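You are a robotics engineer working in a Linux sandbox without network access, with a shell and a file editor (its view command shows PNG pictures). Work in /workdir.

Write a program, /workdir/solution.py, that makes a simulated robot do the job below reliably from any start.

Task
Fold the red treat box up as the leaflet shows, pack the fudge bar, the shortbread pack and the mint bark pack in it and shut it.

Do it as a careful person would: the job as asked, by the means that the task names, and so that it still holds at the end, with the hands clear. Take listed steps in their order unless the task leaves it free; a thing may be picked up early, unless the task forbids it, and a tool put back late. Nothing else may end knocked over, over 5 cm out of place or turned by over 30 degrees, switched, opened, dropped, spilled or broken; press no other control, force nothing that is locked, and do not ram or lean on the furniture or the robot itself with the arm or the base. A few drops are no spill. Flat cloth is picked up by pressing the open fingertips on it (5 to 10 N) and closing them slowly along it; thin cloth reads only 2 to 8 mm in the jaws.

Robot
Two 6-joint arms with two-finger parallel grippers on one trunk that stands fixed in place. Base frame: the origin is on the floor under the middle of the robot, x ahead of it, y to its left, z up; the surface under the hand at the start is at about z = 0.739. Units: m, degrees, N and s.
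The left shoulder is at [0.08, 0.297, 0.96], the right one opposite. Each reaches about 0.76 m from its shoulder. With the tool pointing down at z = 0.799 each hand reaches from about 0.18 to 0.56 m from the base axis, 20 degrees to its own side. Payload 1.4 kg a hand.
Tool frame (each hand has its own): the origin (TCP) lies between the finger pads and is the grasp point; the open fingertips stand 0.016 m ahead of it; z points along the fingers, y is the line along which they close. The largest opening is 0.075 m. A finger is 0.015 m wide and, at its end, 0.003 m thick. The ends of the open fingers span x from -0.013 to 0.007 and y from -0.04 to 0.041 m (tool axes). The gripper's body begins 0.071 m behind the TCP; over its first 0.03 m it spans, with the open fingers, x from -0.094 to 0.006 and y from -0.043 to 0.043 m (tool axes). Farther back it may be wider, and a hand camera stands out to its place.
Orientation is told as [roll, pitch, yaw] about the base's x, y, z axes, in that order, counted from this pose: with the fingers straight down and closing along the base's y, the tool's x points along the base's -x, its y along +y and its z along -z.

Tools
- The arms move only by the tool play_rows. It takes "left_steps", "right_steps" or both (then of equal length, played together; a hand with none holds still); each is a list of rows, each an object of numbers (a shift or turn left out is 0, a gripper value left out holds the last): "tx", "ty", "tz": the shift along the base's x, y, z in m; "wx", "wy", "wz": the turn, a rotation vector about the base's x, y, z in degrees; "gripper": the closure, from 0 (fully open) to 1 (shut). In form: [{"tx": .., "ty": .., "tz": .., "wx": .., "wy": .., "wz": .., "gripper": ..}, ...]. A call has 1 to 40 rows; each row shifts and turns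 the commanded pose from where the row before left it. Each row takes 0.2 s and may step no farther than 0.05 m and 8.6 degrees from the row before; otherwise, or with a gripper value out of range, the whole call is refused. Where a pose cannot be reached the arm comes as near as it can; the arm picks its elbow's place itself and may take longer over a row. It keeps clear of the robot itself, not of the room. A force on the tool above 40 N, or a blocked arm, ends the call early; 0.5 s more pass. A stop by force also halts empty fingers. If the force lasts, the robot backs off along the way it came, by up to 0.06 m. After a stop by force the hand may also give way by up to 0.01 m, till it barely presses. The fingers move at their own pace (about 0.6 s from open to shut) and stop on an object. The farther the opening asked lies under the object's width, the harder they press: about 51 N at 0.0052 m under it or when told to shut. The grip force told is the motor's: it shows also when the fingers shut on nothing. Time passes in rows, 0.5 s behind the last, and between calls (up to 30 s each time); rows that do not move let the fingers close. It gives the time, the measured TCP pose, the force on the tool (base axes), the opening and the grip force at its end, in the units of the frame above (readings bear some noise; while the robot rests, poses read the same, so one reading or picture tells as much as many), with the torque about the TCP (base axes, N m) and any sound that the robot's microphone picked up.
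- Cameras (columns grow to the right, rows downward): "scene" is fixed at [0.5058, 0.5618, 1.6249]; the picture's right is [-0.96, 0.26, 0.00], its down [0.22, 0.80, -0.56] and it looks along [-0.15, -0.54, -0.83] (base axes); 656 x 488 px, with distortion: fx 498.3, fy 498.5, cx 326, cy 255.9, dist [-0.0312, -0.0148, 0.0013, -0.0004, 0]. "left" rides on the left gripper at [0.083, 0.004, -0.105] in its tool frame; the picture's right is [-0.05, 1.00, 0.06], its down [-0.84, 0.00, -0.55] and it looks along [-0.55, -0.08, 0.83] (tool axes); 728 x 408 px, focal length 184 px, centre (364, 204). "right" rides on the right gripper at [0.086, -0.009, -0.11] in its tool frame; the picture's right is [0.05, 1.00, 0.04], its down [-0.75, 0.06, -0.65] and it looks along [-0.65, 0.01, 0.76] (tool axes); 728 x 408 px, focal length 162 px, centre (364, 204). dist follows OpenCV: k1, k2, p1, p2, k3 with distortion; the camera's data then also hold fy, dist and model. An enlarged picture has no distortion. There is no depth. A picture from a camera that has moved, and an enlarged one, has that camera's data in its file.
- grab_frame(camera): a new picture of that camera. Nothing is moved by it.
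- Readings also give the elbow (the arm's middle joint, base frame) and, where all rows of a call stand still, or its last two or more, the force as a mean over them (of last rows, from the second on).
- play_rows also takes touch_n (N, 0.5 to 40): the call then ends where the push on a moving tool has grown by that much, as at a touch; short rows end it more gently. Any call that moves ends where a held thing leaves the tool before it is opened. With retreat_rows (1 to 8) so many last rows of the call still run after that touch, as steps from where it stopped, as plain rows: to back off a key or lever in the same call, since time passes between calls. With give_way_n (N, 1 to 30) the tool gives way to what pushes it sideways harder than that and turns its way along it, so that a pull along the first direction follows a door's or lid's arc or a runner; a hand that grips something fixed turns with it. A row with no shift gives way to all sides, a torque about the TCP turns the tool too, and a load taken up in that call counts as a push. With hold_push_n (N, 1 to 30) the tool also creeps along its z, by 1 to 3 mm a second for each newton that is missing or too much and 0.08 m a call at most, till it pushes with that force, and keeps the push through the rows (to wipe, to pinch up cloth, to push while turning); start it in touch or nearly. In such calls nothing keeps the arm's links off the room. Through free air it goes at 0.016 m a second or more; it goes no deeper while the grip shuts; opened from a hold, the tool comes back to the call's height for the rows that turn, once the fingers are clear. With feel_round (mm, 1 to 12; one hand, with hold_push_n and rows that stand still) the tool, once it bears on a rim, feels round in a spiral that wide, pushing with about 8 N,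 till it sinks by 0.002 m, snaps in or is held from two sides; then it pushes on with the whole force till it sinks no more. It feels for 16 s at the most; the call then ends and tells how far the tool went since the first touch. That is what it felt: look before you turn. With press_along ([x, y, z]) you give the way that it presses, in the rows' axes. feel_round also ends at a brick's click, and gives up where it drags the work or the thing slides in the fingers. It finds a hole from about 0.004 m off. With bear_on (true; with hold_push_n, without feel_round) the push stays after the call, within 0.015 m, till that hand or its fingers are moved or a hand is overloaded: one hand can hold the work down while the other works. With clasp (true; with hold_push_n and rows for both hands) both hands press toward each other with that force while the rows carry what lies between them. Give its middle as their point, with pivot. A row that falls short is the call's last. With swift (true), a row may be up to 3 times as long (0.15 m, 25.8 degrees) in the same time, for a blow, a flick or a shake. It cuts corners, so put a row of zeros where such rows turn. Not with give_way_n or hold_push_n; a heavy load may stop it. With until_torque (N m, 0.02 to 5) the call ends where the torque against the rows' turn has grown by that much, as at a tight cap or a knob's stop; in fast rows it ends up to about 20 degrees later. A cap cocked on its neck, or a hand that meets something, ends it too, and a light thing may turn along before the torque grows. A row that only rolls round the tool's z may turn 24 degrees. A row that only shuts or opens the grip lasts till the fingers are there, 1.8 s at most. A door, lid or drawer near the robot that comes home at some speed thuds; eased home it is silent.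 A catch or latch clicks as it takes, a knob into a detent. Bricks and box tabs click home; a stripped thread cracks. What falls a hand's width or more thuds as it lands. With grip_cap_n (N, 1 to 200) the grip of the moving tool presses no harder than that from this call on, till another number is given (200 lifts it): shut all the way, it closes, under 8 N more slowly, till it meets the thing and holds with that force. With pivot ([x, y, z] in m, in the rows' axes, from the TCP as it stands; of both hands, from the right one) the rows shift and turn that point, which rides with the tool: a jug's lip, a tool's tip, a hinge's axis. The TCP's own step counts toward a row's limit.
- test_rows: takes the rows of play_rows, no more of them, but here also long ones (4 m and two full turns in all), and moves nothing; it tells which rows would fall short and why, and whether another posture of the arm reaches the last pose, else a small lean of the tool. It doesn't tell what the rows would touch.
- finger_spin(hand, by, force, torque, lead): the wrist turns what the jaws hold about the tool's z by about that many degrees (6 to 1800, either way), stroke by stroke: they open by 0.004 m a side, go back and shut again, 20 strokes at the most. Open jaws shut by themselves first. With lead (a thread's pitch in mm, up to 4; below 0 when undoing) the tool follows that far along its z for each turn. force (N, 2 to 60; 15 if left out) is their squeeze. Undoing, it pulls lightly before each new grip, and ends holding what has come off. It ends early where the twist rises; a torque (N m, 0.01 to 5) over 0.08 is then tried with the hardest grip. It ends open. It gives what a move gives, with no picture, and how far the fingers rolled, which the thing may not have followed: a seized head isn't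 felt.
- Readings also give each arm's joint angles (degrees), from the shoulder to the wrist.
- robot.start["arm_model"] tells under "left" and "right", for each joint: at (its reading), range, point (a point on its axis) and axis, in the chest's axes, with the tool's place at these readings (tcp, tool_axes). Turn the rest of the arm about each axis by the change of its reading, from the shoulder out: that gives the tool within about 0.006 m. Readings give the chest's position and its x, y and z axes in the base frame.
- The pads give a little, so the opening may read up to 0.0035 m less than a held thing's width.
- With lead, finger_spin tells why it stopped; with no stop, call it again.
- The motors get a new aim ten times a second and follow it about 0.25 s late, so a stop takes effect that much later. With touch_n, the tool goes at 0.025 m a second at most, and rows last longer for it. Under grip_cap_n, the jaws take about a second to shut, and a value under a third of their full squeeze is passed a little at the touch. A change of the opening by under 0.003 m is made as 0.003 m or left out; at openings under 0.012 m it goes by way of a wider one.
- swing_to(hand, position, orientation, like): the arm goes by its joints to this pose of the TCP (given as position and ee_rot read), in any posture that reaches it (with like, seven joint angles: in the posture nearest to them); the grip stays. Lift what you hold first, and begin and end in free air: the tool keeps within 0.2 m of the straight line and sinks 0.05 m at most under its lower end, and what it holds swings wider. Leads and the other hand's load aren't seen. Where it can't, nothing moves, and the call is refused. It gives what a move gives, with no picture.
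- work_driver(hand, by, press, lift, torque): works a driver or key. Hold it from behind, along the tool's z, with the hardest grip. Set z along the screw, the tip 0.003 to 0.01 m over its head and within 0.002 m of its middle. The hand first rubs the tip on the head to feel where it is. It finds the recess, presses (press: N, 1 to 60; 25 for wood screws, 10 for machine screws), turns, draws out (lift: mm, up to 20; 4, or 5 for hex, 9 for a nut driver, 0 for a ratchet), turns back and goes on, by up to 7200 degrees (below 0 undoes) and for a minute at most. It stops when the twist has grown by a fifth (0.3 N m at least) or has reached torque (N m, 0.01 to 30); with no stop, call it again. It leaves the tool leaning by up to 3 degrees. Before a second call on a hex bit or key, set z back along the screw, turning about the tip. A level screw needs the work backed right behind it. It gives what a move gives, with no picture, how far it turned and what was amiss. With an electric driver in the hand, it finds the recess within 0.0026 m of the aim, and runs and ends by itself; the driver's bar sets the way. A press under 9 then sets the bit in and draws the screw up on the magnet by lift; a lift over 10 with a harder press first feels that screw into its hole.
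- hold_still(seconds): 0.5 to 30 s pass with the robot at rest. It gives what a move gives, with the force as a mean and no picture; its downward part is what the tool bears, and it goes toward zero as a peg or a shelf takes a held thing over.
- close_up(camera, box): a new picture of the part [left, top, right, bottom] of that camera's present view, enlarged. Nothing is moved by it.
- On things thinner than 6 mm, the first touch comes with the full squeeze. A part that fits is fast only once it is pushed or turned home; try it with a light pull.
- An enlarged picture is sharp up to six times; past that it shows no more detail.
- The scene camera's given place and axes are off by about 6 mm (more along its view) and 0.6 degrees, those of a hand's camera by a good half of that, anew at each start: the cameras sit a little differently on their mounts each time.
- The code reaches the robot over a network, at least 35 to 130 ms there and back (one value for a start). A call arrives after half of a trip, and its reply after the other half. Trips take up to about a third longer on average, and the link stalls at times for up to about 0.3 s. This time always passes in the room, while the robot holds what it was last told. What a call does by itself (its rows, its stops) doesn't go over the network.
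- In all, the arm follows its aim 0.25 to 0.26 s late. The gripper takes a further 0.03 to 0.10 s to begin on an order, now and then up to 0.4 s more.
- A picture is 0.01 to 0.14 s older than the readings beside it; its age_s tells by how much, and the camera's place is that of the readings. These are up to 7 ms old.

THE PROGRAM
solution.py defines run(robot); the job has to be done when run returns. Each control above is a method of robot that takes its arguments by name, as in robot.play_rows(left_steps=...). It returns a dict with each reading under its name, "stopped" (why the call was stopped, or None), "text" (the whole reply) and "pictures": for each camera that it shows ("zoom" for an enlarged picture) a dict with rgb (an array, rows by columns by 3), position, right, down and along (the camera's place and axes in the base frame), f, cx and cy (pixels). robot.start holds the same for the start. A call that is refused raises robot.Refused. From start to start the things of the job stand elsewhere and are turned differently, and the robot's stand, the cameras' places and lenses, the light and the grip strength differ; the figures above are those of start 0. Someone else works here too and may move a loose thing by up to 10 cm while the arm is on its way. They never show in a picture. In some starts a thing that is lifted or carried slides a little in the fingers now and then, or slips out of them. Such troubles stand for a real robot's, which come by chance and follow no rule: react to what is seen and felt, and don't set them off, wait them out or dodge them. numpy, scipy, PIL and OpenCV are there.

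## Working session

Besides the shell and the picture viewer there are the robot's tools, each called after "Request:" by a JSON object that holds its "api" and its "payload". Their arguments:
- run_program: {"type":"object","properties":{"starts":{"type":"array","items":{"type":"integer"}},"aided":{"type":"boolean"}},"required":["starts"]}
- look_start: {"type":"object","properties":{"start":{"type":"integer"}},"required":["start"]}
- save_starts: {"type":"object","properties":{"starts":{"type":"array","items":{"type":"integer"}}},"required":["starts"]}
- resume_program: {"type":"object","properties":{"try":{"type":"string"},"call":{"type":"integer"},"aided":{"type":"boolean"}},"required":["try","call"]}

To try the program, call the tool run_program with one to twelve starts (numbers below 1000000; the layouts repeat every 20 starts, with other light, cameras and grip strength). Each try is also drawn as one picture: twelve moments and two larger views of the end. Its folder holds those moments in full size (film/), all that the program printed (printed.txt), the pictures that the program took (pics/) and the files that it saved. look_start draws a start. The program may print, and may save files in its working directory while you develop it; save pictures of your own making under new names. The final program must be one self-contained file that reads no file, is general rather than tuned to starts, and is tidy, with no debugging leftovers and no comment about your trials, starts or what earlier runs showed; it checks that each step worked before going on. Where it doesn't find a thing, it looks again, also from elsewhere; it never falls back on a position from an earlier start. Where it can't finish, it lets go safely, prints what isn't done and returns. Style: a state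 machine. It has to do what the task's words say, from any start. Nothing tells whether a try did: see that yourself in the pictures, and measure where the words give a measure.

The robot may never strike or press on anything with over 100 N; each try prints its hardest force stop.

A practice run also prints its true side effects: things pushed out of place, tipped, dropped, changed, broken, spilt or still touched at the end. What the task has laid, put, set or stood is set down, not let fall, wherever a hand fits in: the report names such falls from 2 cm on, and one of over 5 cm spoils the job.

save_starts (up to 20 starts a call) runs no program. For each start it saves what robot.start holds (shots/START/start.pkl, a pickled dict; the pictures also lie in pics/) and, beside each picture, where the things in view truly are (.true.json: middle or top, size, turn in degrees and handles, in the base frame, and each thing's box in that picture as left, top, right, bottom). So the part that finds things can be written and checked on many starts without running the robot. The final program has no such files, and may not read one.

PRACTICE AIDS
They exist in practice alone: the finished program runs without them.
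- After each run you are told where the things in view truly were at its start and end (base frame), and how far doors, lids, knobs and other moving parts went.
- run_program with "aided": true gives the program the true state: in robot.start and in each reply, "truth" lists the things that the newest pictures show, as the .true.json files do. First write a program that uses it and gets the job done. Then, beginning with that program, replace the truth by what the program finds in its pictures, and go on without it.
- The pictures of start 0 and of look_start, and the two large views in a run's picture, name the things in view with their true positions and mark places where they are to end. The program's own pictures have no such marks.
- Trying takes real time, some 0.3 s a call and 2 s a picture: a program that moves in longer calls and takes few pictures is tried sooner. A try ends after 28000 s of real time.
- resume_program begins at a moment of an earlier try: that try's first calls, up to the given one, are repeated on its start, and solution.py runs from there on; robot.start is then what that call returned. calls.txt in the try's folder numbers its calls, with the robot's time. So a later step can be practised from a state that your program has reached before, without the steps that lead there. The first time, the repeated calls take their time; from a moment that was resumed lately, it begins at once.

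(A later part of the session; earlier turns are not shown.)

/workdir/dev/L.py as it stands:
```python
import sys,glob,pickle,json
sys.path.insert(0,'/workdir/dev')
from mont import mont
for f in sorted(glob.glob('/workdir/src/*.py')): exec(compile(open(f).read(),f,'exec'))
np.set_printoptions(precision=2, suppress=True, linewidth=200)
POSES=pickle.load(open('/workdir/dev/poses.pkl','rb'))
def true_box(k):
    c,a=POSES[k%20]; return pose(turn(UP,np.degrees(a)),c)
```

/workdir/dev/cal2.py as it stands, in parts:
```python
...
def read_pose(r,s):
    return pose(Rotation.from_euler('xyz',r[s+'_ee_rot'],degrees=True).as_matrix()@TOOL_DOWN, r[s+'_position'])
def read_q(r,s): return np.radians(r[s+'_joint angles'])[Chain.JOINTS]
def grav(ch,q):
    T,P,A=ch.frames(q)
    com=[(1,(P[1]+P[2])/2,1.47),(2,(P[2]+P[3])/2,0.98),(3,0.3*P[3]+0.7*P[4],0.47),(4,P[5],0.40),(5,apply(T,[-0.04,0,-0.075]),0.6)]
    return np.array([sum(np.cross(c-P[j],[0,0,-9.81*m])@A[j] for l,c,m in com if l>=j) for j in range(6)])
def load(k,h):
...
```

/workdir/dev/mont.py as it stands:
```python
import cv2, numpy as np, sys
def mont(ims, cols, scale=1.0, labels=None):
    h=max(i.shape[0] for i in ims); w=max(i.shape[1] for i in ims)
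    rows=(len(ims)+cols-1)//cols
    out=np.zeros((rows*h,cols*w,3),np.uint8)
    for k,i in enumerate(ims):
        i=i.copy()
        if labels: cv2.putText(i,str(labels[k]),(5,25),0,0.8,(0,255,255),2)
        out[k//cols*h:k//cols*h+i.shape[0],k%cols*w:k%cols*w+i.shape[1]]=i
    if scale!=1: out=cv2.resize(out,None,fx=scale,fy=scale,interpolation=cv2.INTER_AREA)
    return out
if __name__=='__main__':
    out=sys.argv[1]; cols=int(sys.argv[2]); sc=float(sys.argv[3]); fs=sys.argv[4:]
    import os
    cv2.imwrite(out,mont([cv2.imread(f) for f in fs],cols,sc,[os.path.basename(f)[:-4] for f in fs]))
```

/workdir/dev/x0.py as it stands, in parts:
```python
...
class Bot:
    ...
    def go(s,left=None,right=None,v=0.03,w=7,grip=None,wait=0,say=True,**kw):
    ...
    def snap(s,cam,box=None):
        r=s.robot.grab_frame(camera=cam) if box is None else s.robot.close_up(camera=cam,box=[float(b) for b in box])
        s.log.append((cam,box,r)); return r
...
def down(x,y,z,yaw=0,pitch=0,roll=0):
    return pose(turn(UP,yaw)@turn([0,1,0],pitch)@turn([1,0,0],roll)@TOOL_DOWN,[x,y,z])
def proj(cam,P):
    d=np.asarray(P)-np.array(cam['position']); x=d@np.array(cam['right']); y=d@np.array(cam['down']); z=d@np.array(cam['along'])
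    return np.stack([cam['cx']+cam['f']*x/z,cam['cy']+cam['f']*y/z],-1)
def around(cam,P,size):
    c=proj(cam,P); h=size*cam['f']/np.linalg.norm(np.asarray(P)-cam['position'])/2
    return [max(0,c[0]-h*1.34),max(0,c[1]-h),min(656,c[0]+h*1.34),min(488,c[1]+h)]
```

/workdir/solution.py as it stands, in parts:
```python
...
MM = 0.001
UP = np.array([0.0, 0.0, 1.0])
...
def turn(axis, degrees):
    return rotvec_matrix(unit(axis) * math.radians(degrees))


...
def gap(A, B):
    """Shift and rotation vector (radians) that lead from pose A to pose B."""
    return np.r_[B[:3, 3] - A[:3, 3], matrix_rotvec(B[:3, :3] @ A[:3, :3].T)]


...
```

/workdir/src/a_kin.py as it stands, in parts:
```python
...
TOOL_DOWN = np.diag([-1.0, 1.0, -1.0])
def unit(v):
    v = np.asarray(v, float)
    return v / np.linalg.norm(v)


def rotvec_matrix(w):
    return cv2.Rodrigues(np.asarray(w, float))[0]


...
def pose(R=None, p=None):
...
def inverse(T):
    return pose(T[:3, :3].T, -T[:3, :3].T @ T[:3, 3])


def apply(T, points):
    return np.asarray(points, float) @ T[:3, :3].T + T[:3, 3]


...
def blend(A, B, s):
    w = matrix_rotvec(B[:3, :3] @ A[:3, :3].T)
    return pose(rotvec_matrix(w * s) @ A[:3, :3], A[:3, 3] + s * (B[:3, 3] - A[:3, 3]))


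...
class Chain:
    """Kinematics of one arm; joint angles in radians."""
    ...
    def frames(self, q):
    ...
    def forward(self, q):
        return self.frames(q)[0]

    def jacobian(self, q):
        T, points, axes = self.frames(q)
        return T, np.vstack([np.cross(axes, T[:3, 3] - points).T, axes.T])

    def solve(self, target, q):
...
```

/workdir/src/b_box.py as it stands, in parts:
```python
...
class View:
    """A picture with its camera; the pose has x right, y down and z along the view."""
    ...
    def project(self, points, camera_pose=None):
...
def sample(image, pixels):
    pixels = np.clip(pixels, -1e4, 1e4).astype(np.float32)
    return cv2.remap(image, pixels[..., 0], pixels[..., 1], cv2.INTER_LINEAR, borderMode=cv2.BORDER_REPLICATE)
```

```bash
cd /workdir; cat > dev/fr.py <<'E'
from cal2 import *
for k in (1,11,12):
  start,data,last=pickle.load(open(f'runs/006_start{k}/log.pkl','rb'))
  for h in ('left','right'):
    ch=Chain(start['arm_model'][h],pose(None,[0,0,0.96]))
    D=[d for d in data if d[0]==h]; rows=[]
    for a,b in zip(D,D[1:]):
        M=read_pose(b[2],h); q=ch.solve(M,read_q(b[2],h))[0]; qc=ch.solve(b[1],q)[0]
        qp=ch.solve(blend(a[1],b[1],0.85),qc)[0]
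        T,J=ch.jacobian(q)
        rows.append((np.degrees(qc-qp),np.degrees(qc-q),grav(ch,q),J.T@np.r_[b[2][h+'_contact_force'],b[2][h+'_moment']]))
    V,E,G,TQ=[np.array(x) for x in zip(*rows)]
    print(k,h)
    for j in range(6):
        m=np.abs(V[:,j])>1.5
        A=np.c_[np.ones(m.sum()),np.sign(V[m,j]),G[m,j],np.sign(V[m,j])*np.abs(G[m,j])]
        x=np.linalg.lstsq(A,E[m,j],rcond=None)[0]
        A2=np.c_[np.ones(len(E)),np.radians(E[:,j]),G[:,j]]; y=np.linalg.lstsq(A2,TQ[:,j],rcond=None)[0]
        print(' j',j+1,m.sum(),'lag=c,sg,g,sg|g|',x,'res %.2f'%np.std(E[m,j]-A@x),'g %.1f'%G[:,j].mean(),'| tq=c,kp,g',y,'%.2f'%np.std(TQ[:,j]-A2@y))
E
python3 dev/fr.py| sed 's/  */ /g'
cat > dev/e3.py <<'E'

def run(robot):
    b=Bot(robot); sc=robot.start['pictures']['scene']; data=[]
    b.go(down(0.25,0.42,1.0,30),down(0.3,-0.3,1.0,0),say=False,grip=0)
    p=np.array([0.45,-0.35,1.03]); d=unit(p-sc['position']); z=unit(np.array([1,0,-1.0])-d*(d@[1,0,-1.0]))
    for name,R,g in (('x',np.c_[-d,np.cross(z,-d),z],0.7),('x',np.c_[-d,np.cross(z,-d),z],1),('y',np.c_[np.cross(d,z),d,z],1)):
        X=pose(R,p); print(b.chain['right'].solve(X,read_q(b.r,'right')))
        b.go(right=X,grip=g,wait=5,say=False)
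        for c,size in ((p-0.03*z,0.13),(p-0.1*z,0.32)):
            data.append((b.r,b.snap('scene',around(sc,c,size))['pictures']['zoom']))
    b.go(right=down(0.3,-0.3,1.0,0),say=False)
    for h,X in (('right',down(0.37,-0.1,0.775,70)),('left',down(0.37,0.08,0.78,-80))):
        cam=robot.start['pictures'][h]; c=proj(cam,apply(read_pose(robot.start,h),[0,0,0.0]))
        for g in (1,0):
            b.go(**{h:X},grip=g,wait=5,say=False)
            data.append((b.r,b.snap(h,[c[0]-80,c[1]-35,c[0]+80,c[1]+55])['pictures']['zoom']))
        b.go(**{h:down(0.3,0.3*np.sign(X[1,3]),1.0,0)},say=False)
    pickle.dump((robot.start,data),open('log.pkl','wb'))
E
cat src/a_kin.py dev/x0.py dev/e3.py > solution.py
```

```text
1 left
 j 1 16 lag=c,sg,g,sg|g| [-0.14 0.19 0. 0. ] res 0.13 g 0.0 | tq=c,kp,g [ -0.05 -38.67 0. ] 0.49
 j 2 16 lag=c,sg,g,sg|g| [ 0.48 0.43 -0.06 0.1 ] res 0.19 g 8.5 | tq=c,kp,g [-0.69 13. 0.12] 0.92
 j 3 22 lag=c,sg,g,sg|g| [ 0.58 1.01 -0.21 -0.03] res 0.28 g 4.5 | tq=c,kp,g [ -2.35 -126.25 0.49] 0.76
 j 4 19 lag=c,sg,g,sg|g| [ 0.22 0.88 -0.14 0.43] res 0.54 g 0.5 | tq=c,kp,g [-0.27 61.32 1.32] 1.19
 j 5 17 lag=c,sg,g,sg|g| [-0.14 0.72 -1.42 -0.27] res 0.15 g 0.0 | tq=c,kp,g [0.03 0.68 0.04] 0.21
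 j 6 19 lag=c,sg,g,sg|g| [-0.12 1.04 0.15 2.89] res 0.26 g -0.0 | tq=c,kp,g [-0.05 -3.49 1.32] 0.24
1 right
 j 1 17 lag=c,sg,g,sg|g| [-3.9 1.85 0. 0. ] res 6.71 g 0.0 | tq=c,kp,g [0.17 0.35 0. ] 0.48
 j 2 18 lag=c,sg,g,sg|g| [ 9.62 8.68 -1.4 -0.27] res 9.49 g 7.9 | tq=c,kp,g [-0.88 0.83 0.12] 0.89
 j 3 19 lag=c,sg,g,sg|g| [-56.02 38.46 13.62 -6.97] res 16.96 g 4.2 | tq=c,kp,g [-2.19 -1.71 0.65] 2.01
 j 4 19 lag=c,sg,g,sg|g| [ 0.8 1.34 11.41 5.45] res 15.78 g 0.4 | tq=c,kp,g [ 0.88 0.63 -1.25] 1.47
 j 5 19 lag=c,sg,g,sg|g| [ 0.24 -1.56 14.96 28.75] res 4.29 g -0.0 | tq=c,kp,g [-0.05 -0.46 -0.46] 0.19
 j 6 21 lag=c,sg,g,sg|g| [ -10.41 -17.65 3789.59 3467.24] res 30.30 g -0.0 | tq=c,kp,g [ 0. 0.1 -6.16] 0.22
11 left
 j 1 16 lag=c,sg,g,sg|g| [0.18 0.08 0. 0. ] res 0.21 g 0.0 | tq=c,kp,g [ 0.1 -32.97 0. ] 0.57
 j 2 14 lag=c,sg,g,sg|g| [-0.29 0.71 0.05 0.07] res 0.14 g 7.5 | tq=c,kp,g [-0.07 15.94 -0. ] 0.67
 j 3 19 lag=c,sg,g,sg|g| [-0.24 0.76 -0.01 0.03] res 0.31 g 4.2 | tq=c,kp,g [ -2.39 -114.66 0.48] 0.86
 j 4 17 lag=c,sg,g,sg|g| [-0.12 0.76 -0.28 0.08] res 0.42 g 0.3 | tq=c,kp,g [-0. 54.77 1.23] 1.29
 j 5 19 lag=c,sg,g,sg|g| [ 0.06 1.01 -1.38 -1.07] res 0.16 g 0.0 | tq=c,kp,g [ 0.05 -1.51 0.02] 0.21
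 j 6 18 lag=c,sg,g,sg|g| [ 0.17 0.97 -12.14 -4.87] res 0.24 g -0.0 | tq=c,kp,g [-0.02 -5.26 -1.74] 0.19
11 right
 j 1 19 lag=c,sg,g,sg|g| [3.97 3.01 0. 0. ] res 5.39 g 0.0 | tq=c,kp,g [0.16 0.53 0. ] 0.83
 j 2 17 lag=c,sg,g,sg|g| [17.13 -7.81 -2.14 1.71] res 9.45 g 8.3 | tq=c,kp,g [-1.57 0.51 0.2 ] 0.66
 j 3 18 lag=c,sg,g,sg|g| [-13.88 61.64 2.03 -13.49] res 16.55 g 4.3 | tq=c,kp,g [-7.78 -0.94 1.9 ] 1.80
 j 4 18 lag=c,sg,g,sg|g| [ 1.35 9.95 13.4 -11.48] res 14.13 g 0.5 | tq=c,kp,g [ 0.88 0.47 -1.08] 1.42
 j 5 17 lag=c,sg,g,sg|g| [ 3.07 4.22 21.22 12.29] res 11.19 g 0.0 | tq=c,kp,g [-0.01 -0.35 -0.39] 0.29
 j 6 20 lag=c,sg,g,sg|g| [ 1.64 -3.22 3172.9 1692.78] res 39.75 g -0.0 | tq=c,kp,g [-0.04 0.04 -6.79] 0.19
12 left
 j 1 17 lag=c,sg,g,sg|g| [-0.22 0.21 0. 0. ] res 0.18 g 0.0 | tq=c,kp,g [ -0.14 -32.8 0. ] 0.60
 j 2 16 lag=c,sg,g,sg|g| [-0.5 -0.11 0.07 0.16] res 0.25 g 8.6 | tq=c,kp,g [ 0.48 22.43 -0.05] 0.76
 j 3 22 lag=c,sg,g,sg|g| [ 0.71 -0.89 -0.26 0.41] res 0.52 g 4.5 | tq=c,kp,g [ -2.91 -99.09 0.51] 0.97
 j 4 20 lag=c,sg,g,sg|g| [0.16 0.92 0.09 0.27] res 0.57 g 0.5 | tq=c,kp,g [-0.37 62.16 1.22] 1.19
 j 5 18 lag=c,sg,g,sg|g| [ 0.02 0.73 -0.89 0.65] res 0.20 g 0.0 | tq=c,kp,g [0.05 6.84 0.42] 0.24
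 j 6 18 lag=c,sg,g,sg|g| [-0.25 0.62 -7.92 31.89] res 0.19 g -0.0 | tq=c,kp,g [-0.03 -2.28 2.01] 0.21
12 right
 j 1 13 lag=c,sg,g,sg|g| [0.03 0.12 0. 0. ] res 0.31 g 0.0 | tq=c,kp,g [ 0.09 -56.18 0. ] 0.52
 j 2 17 lag=c,sg,g,sg|g| [0.32 0.9 0.03 0.03] res 0.44 g 8.5 | tq=c,kp,g [-0.43 24.7 0.04] 0.70
 j 3 19 lag=c,sg,g,sg|g| [-1.35 2.02 0.09 -0.21] res 0.60 g 4.3 | tq=c,kp,g [ -2.03 -81.35 0.32] 1.03
 j 4 19 lag=c,sg,g,sg|g| [ 0.04 1.4 -0.54 -0.16] res 0.40 g 0.3 | tq=c,kp,g [ 0.37 47.55 0.27] 1.09
 j 5 14 lag=c,sg,g,sg|g| [ 0.02 0.79 -0.76 0.38] res 0.12 g -0.0 | tq=c,kp,g [ 0. -1.05 0.04] 0.31
 j 6 21 lag=c,sg,g,sg|g| [ -0.05 0.78 -11.99 16.81] res 0.29 g -0.0 | tq=c,kp,g [ 0.01 -5.74 -6.19] 0.19
```

Request:
{"api": "run_program", "payload": {"starts": [1], "aided": true}}

```text
start 1: the program ran to its end; ended at 37 s after 21 calls; force stops 0; side effects: none; picture: runs/007_start1/film.png
truly, at the start (base frame, m): red treat box middle [0.365, 0.037, 0.74], turned -179.0 degrees; fudge bar middle [0.206, 0.441, 0.749], turned -117.0 degrees; red treat box inside top [0.365, 0.035, 0.742], turned -179.0 degrees; shortbread pack middle [0.525, 0.138, 0.748], turned -92.0 degrees; mint bark pack middle [0.586, -0.322, 0.748], turned 9.0 degrees; red treat box wall top middle [0.363, 0.181, 0.74], turned to -0.0 degrees (shut 90.0, open 0.0); red treat box front wall middle [0.363, 0.153, 0.74], turned to -0.0 degrees (shut 90.0, open 0.0); red treat box inner wall middle [0.362, 0.208, 0.74], turned to 0.0 degrees (shut 90.0, open 0.0); red treat box right front ear middle [0.252, 0.153, 0.74], turned to -0.0 degrees (shut 90.0, open 0.0); red treat box left front ear middle [0.474, 0.156, 0.74], turned to -0.0 degrees (shut 90.0, open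 0.0); red treat box right back ear middle [0.255, -0.081, 0.74], turned to 0.0 degrees (shut 90.0, open 0.0); red treat box right side middle [0.253, 0.035, 0.74], turned to 0.0 degrees (shut 90.0, open 0.0); red treat box back wall middle [0.366, -0.08, 0.74], turned to -0.0 degrees (shut 90.0, open 0.0); red treat box left side middle [0.476, 0.038, 0.74], turned to 0.0 degrees (shut 90.0, open 0.0); red treat box right lid wing middle [0.267, -0.195, 0.74], turned to 0.0 degrees (shut 90.0, open 0.0); red treat box lid middle [0.368, -0.191, 0.74], turned to 0.0 degrees (shut 90.0, open 0.0)
truly, at the end (base frame, m): red treat box middle [0.365, 0.037, 0.74], turned -179.0 degrees; fudge bar middle [0.206, 0.441, 0.749], turned -117.0 degrees; red treat box inside top [0.365, 0.035, 0.742], turned -179.0 degrees; shortbread pack middle [0.525, 0.138, 0.748], turned -92.0 degrees; mint bark pack middle [0.586, -0.322, 0.748], turned 9.0 degrees; red treat box lid flap middle [0.369, -0.297, 0.74], turned to 0.0 degrees (shut 90.0, open 0.0); red treat box inner wall middle [0.362, 0.208, 0.74], turned to 0.0 degrees (shut 90.0, open 0.0); red treat box right lid wing middle [0.267, -0.195, 0.74], turned to 0.0 degrees (shut 90.0, open 0.0); red treat box lid middle [0.368, -0.191, 0.74], turned to 0.0 degrees (shut 90.0, open 0.0); red treat box wall top middle [0.363, 0.181, 0.74], turned to -0.0 degrees (shut 90.0, open 0.0); red treat box right front ear middle [0.252, 0.153, 0.74], turned to -0.0 degrees (shut 90.0, open 0.0); red treat box front wall middle [0.363, 0.153, 0.74], turned to -0.0 degrees (shut 90.0, open 0.0); red treat box left lid wing middle [0.469, -0.192, 0.74], turned to 0.0 degrees (shut 90.0, open 0.0); red treat box left front ear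 middle [0.474, 0.156, 0.74], turned to -0.0 degrees (shut 90.0, open 0.0); red treat box right back ear middle [0.255, -0.081, 0.74], turned to 0.0 degrees (shut 90.0, open 0.0); red treat box back wall middle [0.366, -0.08, 0.74], turned to -0.0 degrees (shut 90.0, open 0.0)
truly, parts that move: red treat box wall top turns from 90 (shut) to 0 (open) degrees: -0 at the start, -0 to -0 on the way, -0 at the end; red treat box front wall turns from 90 (shut) to 0 (open) degrees: -0 at the start, -0 to -0 on the way, -0 at the end; red treat box inner wall turns from 90 (shut) to 0 (open) degrees: 0 at the start, 0 to 0 on the way, 0 at the end; red treat box right front ear turns from 90 (shut) to 0 (open) degrees: -0 at the start, -0 to -0 on the way, -0 at the end; red treat box left front ear turns from 90 (shut) to 0 (open) degrees: -0 at the start, -0 to -0 on the way, -0 at the end; red treat box right back ear turns from 90 (shut) to 0 (open) degrees: 0 at the start, 0 to 0 on the way, 0 at the end; red treat box right side turns from 90 (shut) to 0 (open) degrees: 0 at the start, 0 to 0 on the way, 0 at the end; red treat box back wall turns from 90 (shut) to 0 (open) degrees: -0 at the start, -0 to -0 on the way, -0 at the end
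(array([ 0.3,  0.2,  2. ,  0.4,  2.6, -1.3]), np.float64(4.0701403709845336e-07))
(array([ 0.3,  0.2,  2. ,  0.4,  2.6, -1.3]), np.float64(6.671895229147521e-07))
(array([0.2, 0.1, 1.8, 0.5, 2.6, 0.1]), np.float64(7.862461893311197e-07))
```

```bash
cd /workdir; cat > dev/t.py <<'E'
from cal2 import *
start,data=pickle.load(open(sorted(glob.glob('runs/*'))[-1]+'/log.pkl','rb'))
ims=[]
for i,(r,pic) in enumerate(data[:6]):
    if i==1: continue
    v=View(pic); M=read_pose(r,'right'); s=0.00025 if i%2==0 else 0.0006
    A,Z=np.meshgrid((np.arange(500)-(250 if i<4 else 380 if i==4 else 300))*s,(np.arange(500)-(380 if i%2==0 else 450))*s)
    P=np.stack([A*0,A,Z] if i<4 else [A,A*0,Z],-1)
    im=sample(v.rgb[...,::-1].copy(),v.project(apply(M,P))); im=(255*(im/255.)**0.6).astype(np.uint8)
    st=0.01 if i%2==0 else 0.03
    for a in np.arange(-30,30):
        for z in np.arange(-30,30):
            cv2.circle(im,(int(round((a*st-A[0,0])/s)),int(round((z*st-Z[0,0])/s))),3 if a==z==0 else 1,(0,0,255),-1)
    ims.append(im)
ims.append(mont([d[1]['rgb'][...,::-1] for d in data[6:8]],1,0.61))
cv2.imwrite('dev/a.png',mont(ims,3))
E
python3 dev/t.py
```

```text
(no output)
```

View /workdir/dev/a.png

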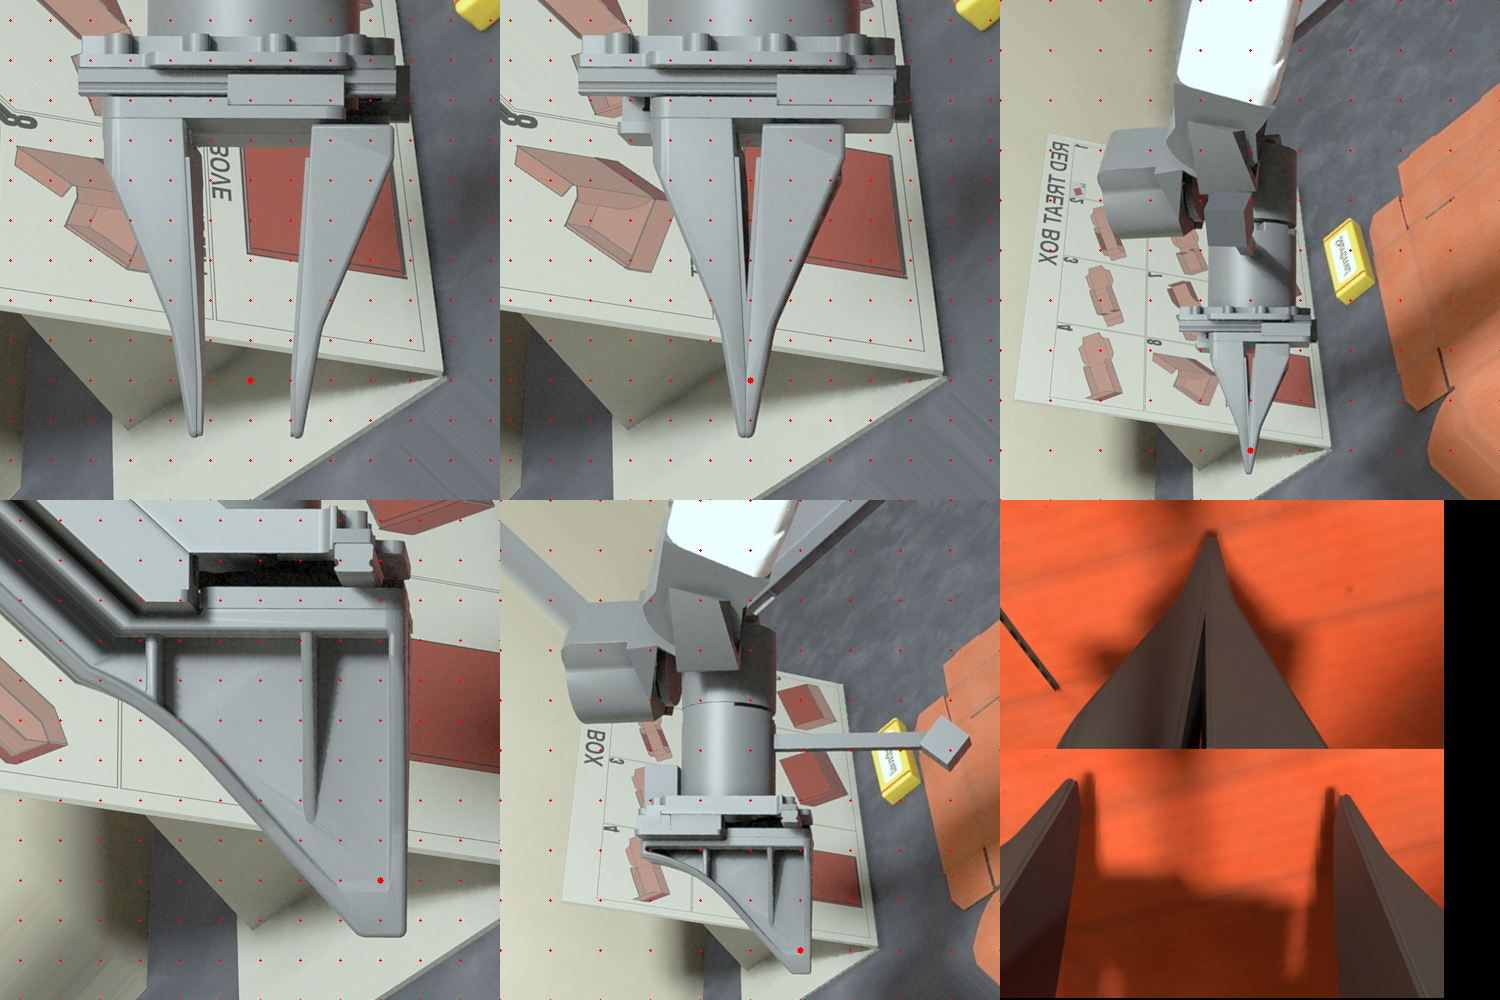

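```bash
cd /workdir
cat > dev/t.py <<'E'
from cal2 import *
for k in (1,18):
  start,data,last=pickle.load(open(f'runs/006_start{k}/log.pkl','rb'))
  h='right'
  for d in [d for d in data if d[0]==h][:12]:
    e=gap(d[1],read_pose(d[2],h)); print(k,np.round(e[:3]*1000),np.round(np.degrees(e[3:])),np.round(np.degrees(read_q(d[2],h))),round(d[2][h+'_position'][2],3),[l for l in d[2]['text'].split('\n') if not l.startswith(('left','right','time','chest'))])
E
python3 dev/t.py | sed 's/  */ /g'
```

```text
1 [1. 1. 2.] [2. 0. 0.] [ 40. 65. 51. 82. 120. 47.] 0.806 []
1 [ 2. -2. 4.] [-1. -1. -1.] [ 17. 46. 70. 60. 70. -30.] 0.854 []
1 [-1. 3. 7.] [1. 0. 1.] [ 54. 34. 102. 27. 99. 7.] 0.799 []
1 [ 8. 1. -3.] [-1. -0. -1.] [ 28. 2. 141. 21. 68. -31.] 0.827 []
1 [ 2. -3. 6.] [ 0. -2. 0.] [28. 41. 89. 27. 66. 38.] 0.838 []
1 [-2. 2. 6.] [ 1. 0. -1.] [ 65. 53. 62. 69. 87. -20.] 0.834 []
1 [-0. 53. -7.] [ 3. 6. -12.] [ 66. 21. 122. 46. 107. -49.] 0.831 []
1 [ 3. 59. 4.] [ 5. -7. -7.] [ 57. 28. 110. 39. 108. 88.] 0.804 []
1 [ 5. 59. -4.] [ 1. 7. -10.] [ 56. 14. 134. 27. 91. -63.] 0.8 []
1 [ 1. 56. -0.] [ 8. -6. -6.] [ 55. 18. 128. 22. 108. 63.] 0.796 []
1 [ 8. 56. -4.] [-3. -6. -9.] [ 26. 6. 134. 32. 88. 102.] 0.838 []
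1 [ 2. 57. -1.] [ 2. -9. -7.] [ 52. 29. 104. 56. 106. 111.] 0.822 []
18 [-0. -1. 11.] [-1. -1. 1.] [24. 48. 76. 34. 67. 39.] 0.841 []
18 [142. -49. 12.] [ 25. 9. -67.] [30. 49. 70. 45. 68. 22.] 0.838 []
18 [140. -48. -2.] [ 34. 9. -62.] [ 13. 32. 96. 48. 82. -40.] 0.834 []
18 [141. -53. 6.] [ 12. -42. -50.] [ 33. 29. 119. 11. 129. 116.] 0.804 []
18 [140. -53. 8.] [ 25. 29. -57.] [ 4. 40. 91. 53. 63. -56.] 0.809 []
18 [140. -54. 6.] [ 27. -38. -48.] [ 23. 22. 140. -21. 116. 83.] 0.801 []
18 [119. -19. -21.] [-21. -30. -32.] [ 17. 22. 124. 12. 118. 116.] 0.819 []
18 [118. -17. -17.] [-10. -45. -16.] [ 38. 36. 107. 30. 137. 117.] 0.804 []
18 [121. -21. -23.] [ -6. -45. -20.] [ 33. 30. 119. 15. 127. 100.] 0.788 []
18 [117. -21. -17.] [ 12. -29. -37.] [ 28. 60. 101. -44. 121. 101.] 0.779 []
18 [153. -19. -6.] [ 35. 49. -74.] [ 8. 91. 21. 41. 19. 0.] 0.784 []
18 [146. -18. -0.] [91. 34. -3.] [ 16. 56. 98. -42. 46. -23.] 0.799 []
```

```bash
cd /workdir; cat > src/c_arm.py <<'E'


HANDS = ('left', 'right')
TIP = 0.016
FULL_OPENING = 0.075


class Arm:
    """One arm: its readings, its commanded pose and the errors that lie between them and the truth.

    Poses that the rest of the program deals in are true poses of the fingertip frame, which is the
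    tool frame moved to the end of the fingers."""
    # Base shift and tilt, joint offsets, sag per N m, wrist shift and tilt, posture-bound rest.
    ERROR_MEAN = np.r_[np.zeros(12), np.radians([0, 0.03, 0.06, 0.6, 0.6, 0.6]), np.zeros(12)]
    ERROR_SPREAD = np.r_[[0.006] * 3, np.radians([0.8, 1.0, 0.3]), np.radians([1, 1.2, 1.2, 1.5, 2, 1.5]),
                         np.radians([0.001, 0.05, 0.08, 0.2, 0.4, 0.4]), [0.004, 0.003, 0.008],
                         np.radians([0.4] * 3), [0.0009] * 3, np.radians([0.2] * 3)]
    FRICTION_LAG = np.radians([0.3, 1.35, 0.95, 0.9, 0.75, 0.8])

    def __init__(self, name, start):
        self.name = name
        self.chain = Chain(start['arm_model'][name], pose(None, start['chest position']))
        self.errors = self.ERROR_MEAN.copy()
        self.finger_shift = np.zeros(3)
        self.lag = self.FRICTION_LAG.copy()
        self.lag_bias = np.zeros(6)
        self.read(start)
        self.commanded = self.reading.copy()
        self.aim = self.q.copy()
        self.mount = inverse(self.reading) @ View(start['pictures'][name]).told

    def read(self, reply):
        turned = Rotation.from_euler('xyz', reply[self.name + '_ee_rot'], degrees=True).as_matrix()
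        self.reading = pose(turned @ TOOL_DOWN, reply[self.name + '_position'])
        self.q = self.chain.solve(self.reading, np.radians(reply[self.name + '_joint angles'])[Chain.JOINTS])[0]
        self.force = np.array(reply[self.name + '_contact_force'])
        self.opening = reply[self.name + '_opening']

    def gravity_torque(self, q):
        T, p, axes = self.chain.frames(q)
        centres = np.array([p[0], (p[1] + p[2]) / 2, (p[2] + p[3]) / 2, 0.3 * p[3] + 0.7 * p[4], p[5],
                            apply(T, [-0.04, 0, -0.075])])
        weights = 9.81 * np.array([0, 1.47, 0.98, 0.47, 0.40, 0.6])
        load = np.cumsum(weights[::-1])[::-1]
        lever = np.cumsum((centres * weights[:, None])[::-1], axis=0)[::-1] - p * load[:, None]
        return lever[:, 0] * axes[:, 1] - lever[:, 1] * axes[:, 0]

    def wrist_pose(self, q, errors=None):
        e = self.errors if errors is None else errors
        bent = self.chain.forward(q + e[6:12] + e[12:18] * self.gravity_torque(q))
        shoulder = self.chain.points[0]
        tilt = rotvec_matrix(e[3:6])
        return (pose(tilt, shoulder - tilt @ shoulder + e[:3]) @ bent
                @ pose(rotvec_matrix(e[21:24] + e[27:30]), e[18:21] + e[24:27]))

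    def tip_pose(self, q=None):
        return self.wrist_pose(self.q if q is None else q) @ pose(None, self.finger_shift + [0, 0, TIP])

    def joints_for(self, target, q):
        """Joint readings at which the fingertips are truly at the target, or None."""
        for _ in range(2):
            q, miss = self.chain.solve(target @ inverse(self.tip_pose(q)) @ self.chain.forward(q), q)
        return q if miss < 2e-4 else None
E
cat > dev/cal4.py <<'E'
from cal2 import *
def tips(pic,M):
    v=View(pic); f=cv2.GaussianBlur(v.rgb.astype(np.float32),(0,0),1)+6; red=np.log(f[...,0]/f[...,1])
    m=(red<0.5*(np.percentile(red,70)+np.percentile(red,5))).astype(np.uint8)
    n,lab=cv2.connectedComponents(m); out=[]
    for sg in (1,-1):
        P=np.array([0.0058,sg*0.0387,0.0155])
        seed=v.project(apply(M,[0,sg*0.041,-0.02])); l=lab[int(min(seed[1],407)),int(seed[0])]
        d=unit(v.project(apply(M,P))-v.project(apply(M,P-[0,0,0.01])))
        yx=np.argwhere(lab==l)[:,::-1]; s=yx@d; c=yx[s>s.max()-3].mean(0); c=c+d*(s.max()+0.5-c@d)
        out.append((P,c))
    r=least_squares(lambda x:np.concatenate([v.project(apply(M,P+x))-c for P,c in out]),np.zeros(3),x_scale=0.001)
    print('finger',r.x*1000,r.fun); return r.x
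start,data=pickle.load(open('runs/007_start1/log.pkl','rb'))
CAL={}
for h,i in (('right',7),('left',9)):
    fs=tips(data[i][1],read_pose(data[i][0],h))
    a=Arm(h,start); ch,D=load(1,h)
    def res(x):
        e=a.ERROR_MEAN+np.r_[x,np.zeros(6)]*a.ERROR_SPREAD
        return np.r_[np.concatenate([gap(a.wrist_pose(d['q'],e),d['true']@inverse(a.mount))/([.0007]*3+[.003]*3) for d in D]),x]
    r=least_squares(res,np.zeros(24),loss='soft_l1',f_scale=2); print(h,r.x,np.std(r.fun[:-24].reshape(-1,6),0))
    CAL[h]=((a.ERROR_MEAN+np.r_[r.x,np.zeros(6)]*a.ERROR_SPREAD).tolist(),fs.tolist())
open('dev/calvals.py','w').write('\nCAL='+repr(CAL)+'\n')
E
python3 dev/cal4.py | sed 's/  */ /g'
```

```text
finger [ 2.73 -3.81 -0.16] [-0.04 0.64 0.04 -0.61]
right [ 0.4 0.4 -0.26 0.04 -0.7 -0. -0.02 0.03 -0.19 0.12 0.29 -0.25 0. -0.12 0.95 -0.63 0.19 0.13 -0.9 1.25 0.19 0.33 -0.36 -0.17] [1.88 1.41 1.01 1.58 0.69 2.14]
finger [-3.07e+08 -2.50e+08 6.24e+08] [ 63.73 57.21 -63.73 -57.21]
left [ 0.6 0.22 -0.49 -0.07 -1.63 0.18 -0.63 0.37 0.01 0.25 -1.04 1.17 0. 0.83 0.05 -0.28 0.34 -0.08 -1.01 -1.02 0.73 1.12 0.12 -0.18] [1.22 1.77 0.91 0.8 1.06 1.53]
```

```bash
cd /workdir; python3 - <<'E'
import pickle,cv2,sys
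sys.path.insert(0,'dev')
from mont import mont
start,data=pickle.load(open('runs/007_start1/log.pkl','rb'))
cv2.imwrite('dev/a.png',mont([d[1]['rgb'][...,::-1] for d in data[8:10]],2,0.6))
E
```

```text
(no output)
```

View /workdir/dev/a.png

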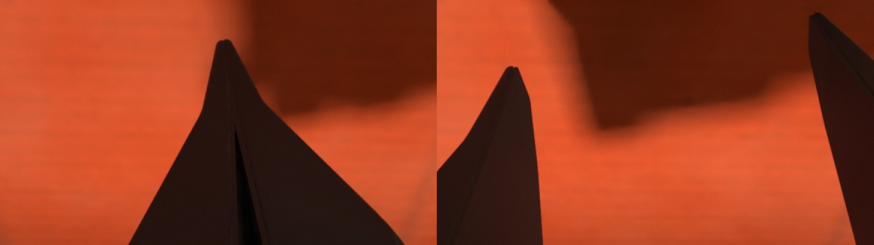

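```bash
cd /workdir; python3 - <<'E'
s=open('dev/cal4.py').read()
s=s.replace("n,lab=cv2.connectedComponents(m); out=[]","n,lab,st,ce=cv2.connectedComponentsWithStats(m); out=[]; two=sorted(1+np.argsort(-st[1:,4])[:2],key=lambda i:ce[i,0])")
s=s.replace("seed=v.project(apply(M,[0,sg*0.041,-0.02])); l=lab[int(min(seed[1],407)),int(seed[0])]","l=two[sg>0]")
open('dev/cal4.py','w').write(s)
E
python3 dev/cal4.py | sed 's/  */ /g' | grep finger
cat > dev/t.py <<'E'
from cal2 import *
D=[]
for k in (1,11,12,18):
    ch,d=load(k,'left'); D+=[(k,ch,x) for x in d]
for wr in (0.02,0.05,0.1,0.2,0.5,1):
  for lam in (1e-6,1e-3,1e-2):
    A=[];b=[]
    for k,ch,d in D:
        T,J=ch.jacobian(d['q']); W=np.diag([1,1,1,wr,wr,wr]); Jw=W@J
        G=W@np.linalg.solve(Jw@Jw.T+lam*np.eye(6),Jw)
        A.append((G*(d['qc']-d['q']))[:3]); b.append(d['r']['left_contact_force'])
    A=np.vstack(A);b=np.concatenate(b); x=np.linalg.lstsq(A,b,rcond=None)[0]
    print(wr,lam,x,np.std(b-A@x).round(2))
E
python3 dev/t.py| sed 's/  */ /g' | sort -k2 -t']' | head -5
```

```text
finger [ 2.73 -3.81 -0.16] [-0.04 0.64 0.04 -0.61]
finger [ 3.54 4. -6.07] [-0.27 -1.47 0.28 1.52]
0.5 0.001 [-11.93 -52.48 9.77 -24.06 -21.41 -4.87] 3.01
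1 0.001 [-11.9 -52.6 10.36 -23.75 -21.19 -4.84] 3.01
0.02 1e-06 [-11.21 -52.41 12.45 -23.53 -21.57 -4.65] 3.03
0.05 1e-06 [-11.19 -52.51 12.91 -23.27 -21.42 -4.65] 3.03
0.1 1e-06 [-11.19 -52.53 12.98 -23.23 -21.4 -4.65] 3.03
```

```bash
cd /workdir; python3 - <<'E'
s=open('src/c_arm.py').read()
s=s.replace("# Base shift and tilt, joint offsets, sag per N m, wrist shift and tilt, posture-bound rest.","# Base shift and tilt, joint offsets, sag per N m, camera shift and tilt, posture-bound rest.")
s=s.replace("        self.finger_shift = np.zeros(3)\n","")
s=s.replace("""        return (pose(tilt, shoulder - tilt @ shoulder + e[:3]) @ bent
                @ pose(rotvec_matrix(e[21:24] + e[27:30]), e[18:21] + e[24:27]))
""","""        return pose(tilt, shoulder - tilt @ shoulder + e[:3]) @ bent @ pose(rotvec_matrix(e[27:30]), e[24:27])

    def camera_pose(self, errors=None):
        e = self.errors if errors is None else errors
        shifted = pose(rotvec_matrix(e[21:24]) @ self.mount[:3, :3], self.mount[:3, 3] + e[18:21])
        return self.wrist_pose(self.q, e) @ shifted
""")
s=s.replace("self.finger_shift + [0, 0, TIP]","[0, 0, TIP]")
open('src/c_arm.py','w').write(s)
s=open('dev/cal4.py').read()
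s=s.replace("return np.r_[np.concatenate([gap(a.wrist_pose(d['q'],e),d['true']@inverse(a.mount))/([.0007]*3+[.003]*3) for d in D]),x]",
"""Mt=pose(rotvec_matrix(e[21:24])@a.mount[:3,:3],a.mount[:3,3]+e[18:21]); P=np.array([0.0058,0,0.0155])
        return np.r_[np.concatenate([gap(a.wrist_pose(d['q'],e),d['true']@inverse(Mt))/([.0007]*3+[.003]*3) for d in D]),np.tile((apply(Mt@inverse(a.mount),P+fs)-P)/0.0004,2),x]""")
open('dev/cal4.py','w').write(s)
E
python3 dev/cal4.py | sed 's/  */ /g'
cat > src/d_rig.py <<'E'


class Trouble(Exception):
    """A step did not go as planned."""


class Rig:
    """Moves both arms along fingertip paths, making up for their errors and their friction."""
    ROW_S = 0.2
    STIFFNESS = np.array([80.0, 80.0, 80.0, 40.0, 10.0, 10.0])

    def __init__(self, robot):
        self.robot = robot
        self.arms = {hand: Arm(hand, robot.start) for hand in HANDS}
        self.reply = robot.start

    def move(self, paths, speed=0.12, spin=35.0, opening=None, push=None, rest=0, **options):
        """paths: for each hand the poses to pass; the hands reach their n-th poses together."""
        legs = max(len(path) for path in paths.values())
        poses = {hand: [self.arms[hand].tip_pose(self.arms[hand].aim)] for hand in paths}
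        for leg in range(legs):
            ends = {hand: (poses[hand][-1], path[min(leg, len(path) - 1)]) for hand, path in paths.items()}
            gaps = np.array([gap(*pair) for pair in ends.values()])
            seconds = max(np.linalg.norm(gaps[:, :3], axis=1).max() / speed,
                          np.degrees(np.linalg.norm(gaps[:, 3:], axis=1).max()) / spin)
            count = max(1, math.ceil(seconds / self.ROW_S - 0.05))
            for hand, (A, B) in ends.items():
                poses[hand] += [blend(A, B, (i + 1) / count) for i in range(count)]
        tracks = {}
        for hand in paths:
            track = [self.arms[hand].aim]
            for T in poses[hand][1:]:
                track.append(self.arms[hand].joints_for(T, track[-1]))
                if track[-1] is None:
                    raise Trouble(f'the {hand} hand cannot reach {np.round(T[:3, 3], 3)}')
            tracks[hand] = track[1:]
        return self.play(tracks, opening, push, rest, **options)

    def play(self, tracks, opening=None, push=None, rest=0, **options):
        """tracks: for each hand the joint angles to pass, one set a row."""
        commands = {}
        for hand, track in tracks.items():
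            arm = self.arms[hand]
            track = np.array([arm.aim] + list(track))
            heading = np.tanh(np.diff(track, axis=0) / np.radians(0.08))
            commands[hand] = [arm.commanded]
            for q, sign in zip(track[1:], heading):
                lead = arm.lag_bias + arm.lag * sign
                if push and hand in push:
                    lead = lead + arm.chain.jacobian(q)[1][:3].T @ push[hand] / self.STIFFNESS
                commands[hand].append(arm.chain.forward(np.clip(q + lead, arm.chain.low, arm.chain.high)))
            arm.aim = track[-1]
        rows = {hand: [] for hand in tracks}
        for i in range(min(len(track) for track in tracks.values())):
            steps = {hand: gap(*commands[hand][i:i + 2]) * np.repeat([1, 180 / math.pi], 3) for hand in tracks}
            parts = max(math.ceil(max(np.linalg.norm(s[:3]) / 0.049, np.linalg.norm(s[3:]) / 8.5, 1))
                        for s in steps.values())
            for hand, step in steps.items():
                row = dict(zip(('tx', 'ty', 'tz', 'wx', 'wy', 'wz'), (step / parts).tolist()))
                if opening and hand in opening:
                    row['gripper'] = 1 - min(opening[hand] / FULL_OPENING, 1.0)
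                rows[hand] += [row] * parts
        for hand in tracks:
            rows[hand] += [{'tx': 0.0}] * rest
            self.arms[hand].commanded = commands[hand][-1]
        for first in range(0, len(rows[hand]), 40):
            self.reply = self.robot.play_rows(
                **{hand + '_steps': rows[hand][first:first + 40] for hand in rows}, **options)
            for arm in self.arms.values():
                arm.read(self.reply)
            extra = [l for l in self.reply['text'].split('\n') if not l.startswith(('left_', 'right_', 'time', 'chest')) and 'joints allow' not in l]
            if extra or self.reply['stopped']: print('NOTE', self.reply['stopped'], extra)
        return self.reply

    def swing(self, goals, opening=None, rate=30.0):
        """Straight through joint space to the given joint angles."""
        span = max(np.abs(q - self.arms[hand].aim).max() for hand, q in goals.items())
        count = max(1, math.ceil(np.degrees(span) / rate / self.ROW_S))
        return self.play({hand: np.linspace(self.arms[hand].aim, q, count + 1)[1:] for hand, q in goals.items()},
                         opening)
E
cat > dev/x1.py <<'E'

import pickle, json
np.set_printoptions(precision=1, suppress=True, linewidth=200)
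OUT=open('out.txt','w')
def P(*a): print(' '.join(' '.join(str(x).split()) for x in a),file=OUT,flush=True)
TN={'front wall':'front','wall top':'top','inner wall':'inner','back wall':'back','lid':'lid','lid flap':'flap'}
for a_,s_ in (('right','+'),('left','-')):
    TN.update({a_+' side':'side'+s_,a_+' front ear':'front ear'+s_,a_+' back ear':'back ear'+s_,a_+' lid wing':'wing'+s_})
def tool(z,x=None,y=None):
    z=unit(z)
    if x is None: x=np.cross(y,z)
    x=unit(np.asarray(x,float)-z*(z@x)); return np.c_[x,np.cross(z,x),z]
def mm(*a): return np.array(a,float)*MM
class X:
    def __init__(s,robot):
        st=robot.start; s.robot=robot
        if 'arm_model' not in st:
            robot.start=START0; s.rig=Rig(robot); robot.start=st
            r=robot.hold_still(seconds=0.5)
            for h,a in s.rig.arms.items(): a.read(r); a.commanded=np.array(RES[h][0]); a.aim=np.array(RES[h][1])
        else: s.rig=Rig(robot)
        for h in HANDS: s.rig.arms[h].errors=np.array(CAL[h][0])
        s.ang={}; s.B=None; s.sc=View(START0['pictures']['scene']); s.take(st); s.n=0; s.state={}
    def take(s,r):
        T={t['name']:t for t in r.get('truth',[])}; s.seen=[]
        for n,t in T.items():
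            if n[14:] in TN: s.ang[TN[n[14:]]]=t['now']; s.seen.append(TN[n[14:]])
        if 'red treat box' in T:
            t=T['red treat box']; s.B=pose(turn(UP,t['yaw']),t['centre']); s.tilt=t['tilt']
            K={'front wall':(0,-91.6),'back wall':(0,91.6),'left side':(-86.5,0),'right side':(86.5,0)}
            if abs(s.ang.get('back',0))<2: K['lid']=(0,140.7)
            if abs(s.ang.get('back',0))<2 and abs(s.ang.get('lid',0))<2: K.update({'lid flap':(0,313.8),'left lid wing':(-82.1,227.6),'right lid wing':(82.1,227.6)})
            K={k:v for k,v in K.items() if 'red treat box '+k in T}
            if len(K)>=2:
                A=np.array([(0,0)]+list(K.values()))*MM; Bq=np.array([t['centre'][:2]]+[T['red treat box '+k]['pivot'][:2] for k in K])
                a0=A-A.mean(0);b0=Bq-Bq.mean(0); R=turn(UP,np.degrees(np.arctan2((a0[:,0]*b0[:,1]-a0[:,1]*b0[:,0]).sum(),(a0*b0).sum())))
                s.B=pose(R,np.r_[Bq.mean(0)-R[:2,:2]@A.mean(0),0.74])
            s.B[2,3]=0.74; s.z=t['centre'][2]
    def at(s,p,R): return s.B@pose(R,mm(*p))
    def say(s,tag,hands=HANDS):
        s.take(s.rig.reply)
        o=[f"{tag} t={s.rig.reply.get('time')}"]
        for h in hands:
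            a=s.rig.arms[h]; o+=[h[0].upper(),apply(inverse(s.B),a.tip_pose()[:3,3])*1000,'e',s.B[:3,:3].T@gap(a.tip_pose(a.aim),a.tip_pose())[:3]*1000,'F',s.B[:3,:3].T@a.force,'o%.1f'%(a.opening*1000)]
        o+=['box',np.round(s.B[:2,3]*1000),'%.1f'%np.degrees(np.arctan2(s.B[1,0],s.B[0,0])),'tilt',s.tilt,' '.join(f"{k}={v:.0f}"+('' if k in s.seen else '?') for k,v in s.ang.items() if abs(v)>0.9)]
        P(*o)
    def go(s,h,*path,tag=None,opening=None,push=None,**kw):
        s.rig.move({h:list(path)},opening=None if opening is None else {h:opening*MM},push=None if push is None else {h:s.B[:3,:3]@np.array(push,float)},**kw)
        if tag: s.say(tag,[h])
    def swing(s,h,T,opening=None):
        a=s.rig.arms[h]
        for q6 in (0,1.3,-1.3):
            q=a.joints_for(T,np.r_[np.radians([40,30,80,60,90]),q6])
            if q is not None: break
        else: raise Trouble('no IK')
        s.rig.swing({h:q},None if opening is None else {h:opening*MM})
    def snap(s,name,cam='scene',p=(0,0,20),size=0.3):
        if cam=='scene':
            Pw=apply(s.B,mm(*p)); c=s.sc.project(Pw); h=size*s.sc.focal[0]/np.linalg.norm(Pw-s.sc.pose[:3,3])/2
            r=s.robot.close_up(camera='scene',box=[float(x) for x in (max(0,c[0]-h*1.34),max(0,c[1]-h),min(656,c[0]+h*1.34),min(488,c[1]+h))]); pic=r['pictures']['zoom']
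        else: r=s.robot.grab_frame(camera=cam); pic=r['pictures'][cam]
        s.take(r); s.n+=1
        cv2.imwrite(f's{s.n:02d}_{name}.png',pic['rgb'][...,::-1])
        pickle.dump((cam,pic,s.B,dict(s.ang),s.seen,{h:(a.q,a.opening) for h,a in s.rig.arms.items()}),open(f's{s.n:02d}_{name}.pkl','wb'))
    def mark(s,name):
        json.dump({'t':s.rig.reply['time'],**{h:(a.commanded.tolist(),a.aim.tolist()) for h,a in s.rig.arms.items()}},open(f'mark_{name}.json','w'))
E
cat > dev/mk.py <<'E'
import sys,glob,pickle,json,numpy as np
src=''.join(open(f).read() for f in sorted(glob.glob('/workdir/src/[a-d]*.py')))
st=pickle.load(open('/workdir/shots/1/start.pkl','rb')); st.pop('text')
for p in st['pictures'].values():
    sh=p['rgb'].shape
    for k in list(p): p[k]=p[k].tolist() if isinstance(p[k],np.ndarray) and k!='rgb' else p[k]
    p['rgb']=f'@@np.zeros({sh},np.uint8)@@'
src+=open('/workdir/dev/calvals.py').read()+'START0='+repr(st).replace("'@@",'').replace("@@'",'')+'\n'
if len(sys.argv)>2:
    R=glob.glob(f'/workdir/runs/{sys.argv[2]}*')[0]; m=json.load(open(f'{R}/mark_{sys.argv[3]}.json')); src+='RES='+repr(m)+'\n'
    print(R,[l for l in open(R+'/calls.txt') if abs(float(l.split()[1])-m['t'])<0.11 and 'play' in l])
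src+=open('/workdir/dev/x1.py').read()
for e in sys.argv[1].split(','): src+=open(f'/workdir/dev/{e}.py').read()
open('/workdir/solution.py','w').write(src)
E
cat > dev/show.sh <<'E'
#!/bin/bash
cd /workdir; R=$(ls -d runs/* | tail -1); echo $R; cat $R/out.txt; python3 dev/mont.py dev/a.png ${1:-3} ${2:-0.7} $R/s[0-9]*.png
E
chmod +x dev/show.sh
cat > dev/e4.py <<'E'

def run(robot):
    x=X(robot); x.say('start')
    Rr=tool([0,-0.4,-1],x=[0.6,1,0]); Rl=tool([0,0.25,-1],x=[0,-1,0])
    x.swing('right',x.at((0,70,90),Rr),opening=40); x.swing('left',x.at((145,-40,90),Rl),opening=0)
    x.go('right',x.at((0,70,10),Rr),tag='above')
    x.go('right',x.at((0,70,2),Rr),speed=0.02,tag='touch')
    for f in (4,8,16,10): x.go('right',x.at((0,70,2),Rr),push=(0,0,-f),tag=f'press{f}')
    x.go('left',x.at((145,-40,8),Rl),tag='above')
    x.go('left',x.at((145,-40,-1),Rl),speed=0.02,push=(0,0,-1),tag='touch')
    x.snap('touch',p=(130,-40,20),size=0.15); x.snap('touch','left')
    x.go('left',x.at((138,-40,-1),Rl),speed=0.01,push=(-1,0,-1),tag='edge')
    x.go('left',x.at((137,-40,-1),Rl),speed=0.01,push=(-5,0,0),tag='edge')
    for a in (5,10,20):
        x.go('left',x.at((86.5+50*math.cos(a/57.3),-40,-1+50*math.sin(a/57.3)),Rl),speed=0.01,push=(-5,0,0),tag=f'up{a}')
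    x.snap('up',p=(130,-40,20),size=0.15); x.snap('up','left')
    x.mark('up')
E
python3 dev/mk.py e4
```

```text
finger [ 2.73 -3.81 -0.16] [-0.04 0.64 0.04 -0.61]
right [ 0.45 0.41 -0.38 0.01 -0.65 -0. -0.01 0.01 -0.15 0.1 0.3 -0.23 0. -0.15 0.92 -0.93 -0.17 0.13 -0.77 1.31 0.09 0.34 -0.33 -0.25] [1.94 1.49 0.99 1.57 0.7 2.1 ]
finger [ 3.54 4. -6.07] [-0.27 -1.47 0.28 1.52]
left [ 0.61 0.23 -0.49 -0.09 -1.63 0.18 -0.63 0.38 -0. 0.28 -1.03 0.87 -0. 0.84 -0.07 -0.18 0.4 -0.08 -0.96 -1.14 0.75 1.14 0.12 -1.29] [1.17 1.74 0.91 0.81 1.05 1.5 ]
```

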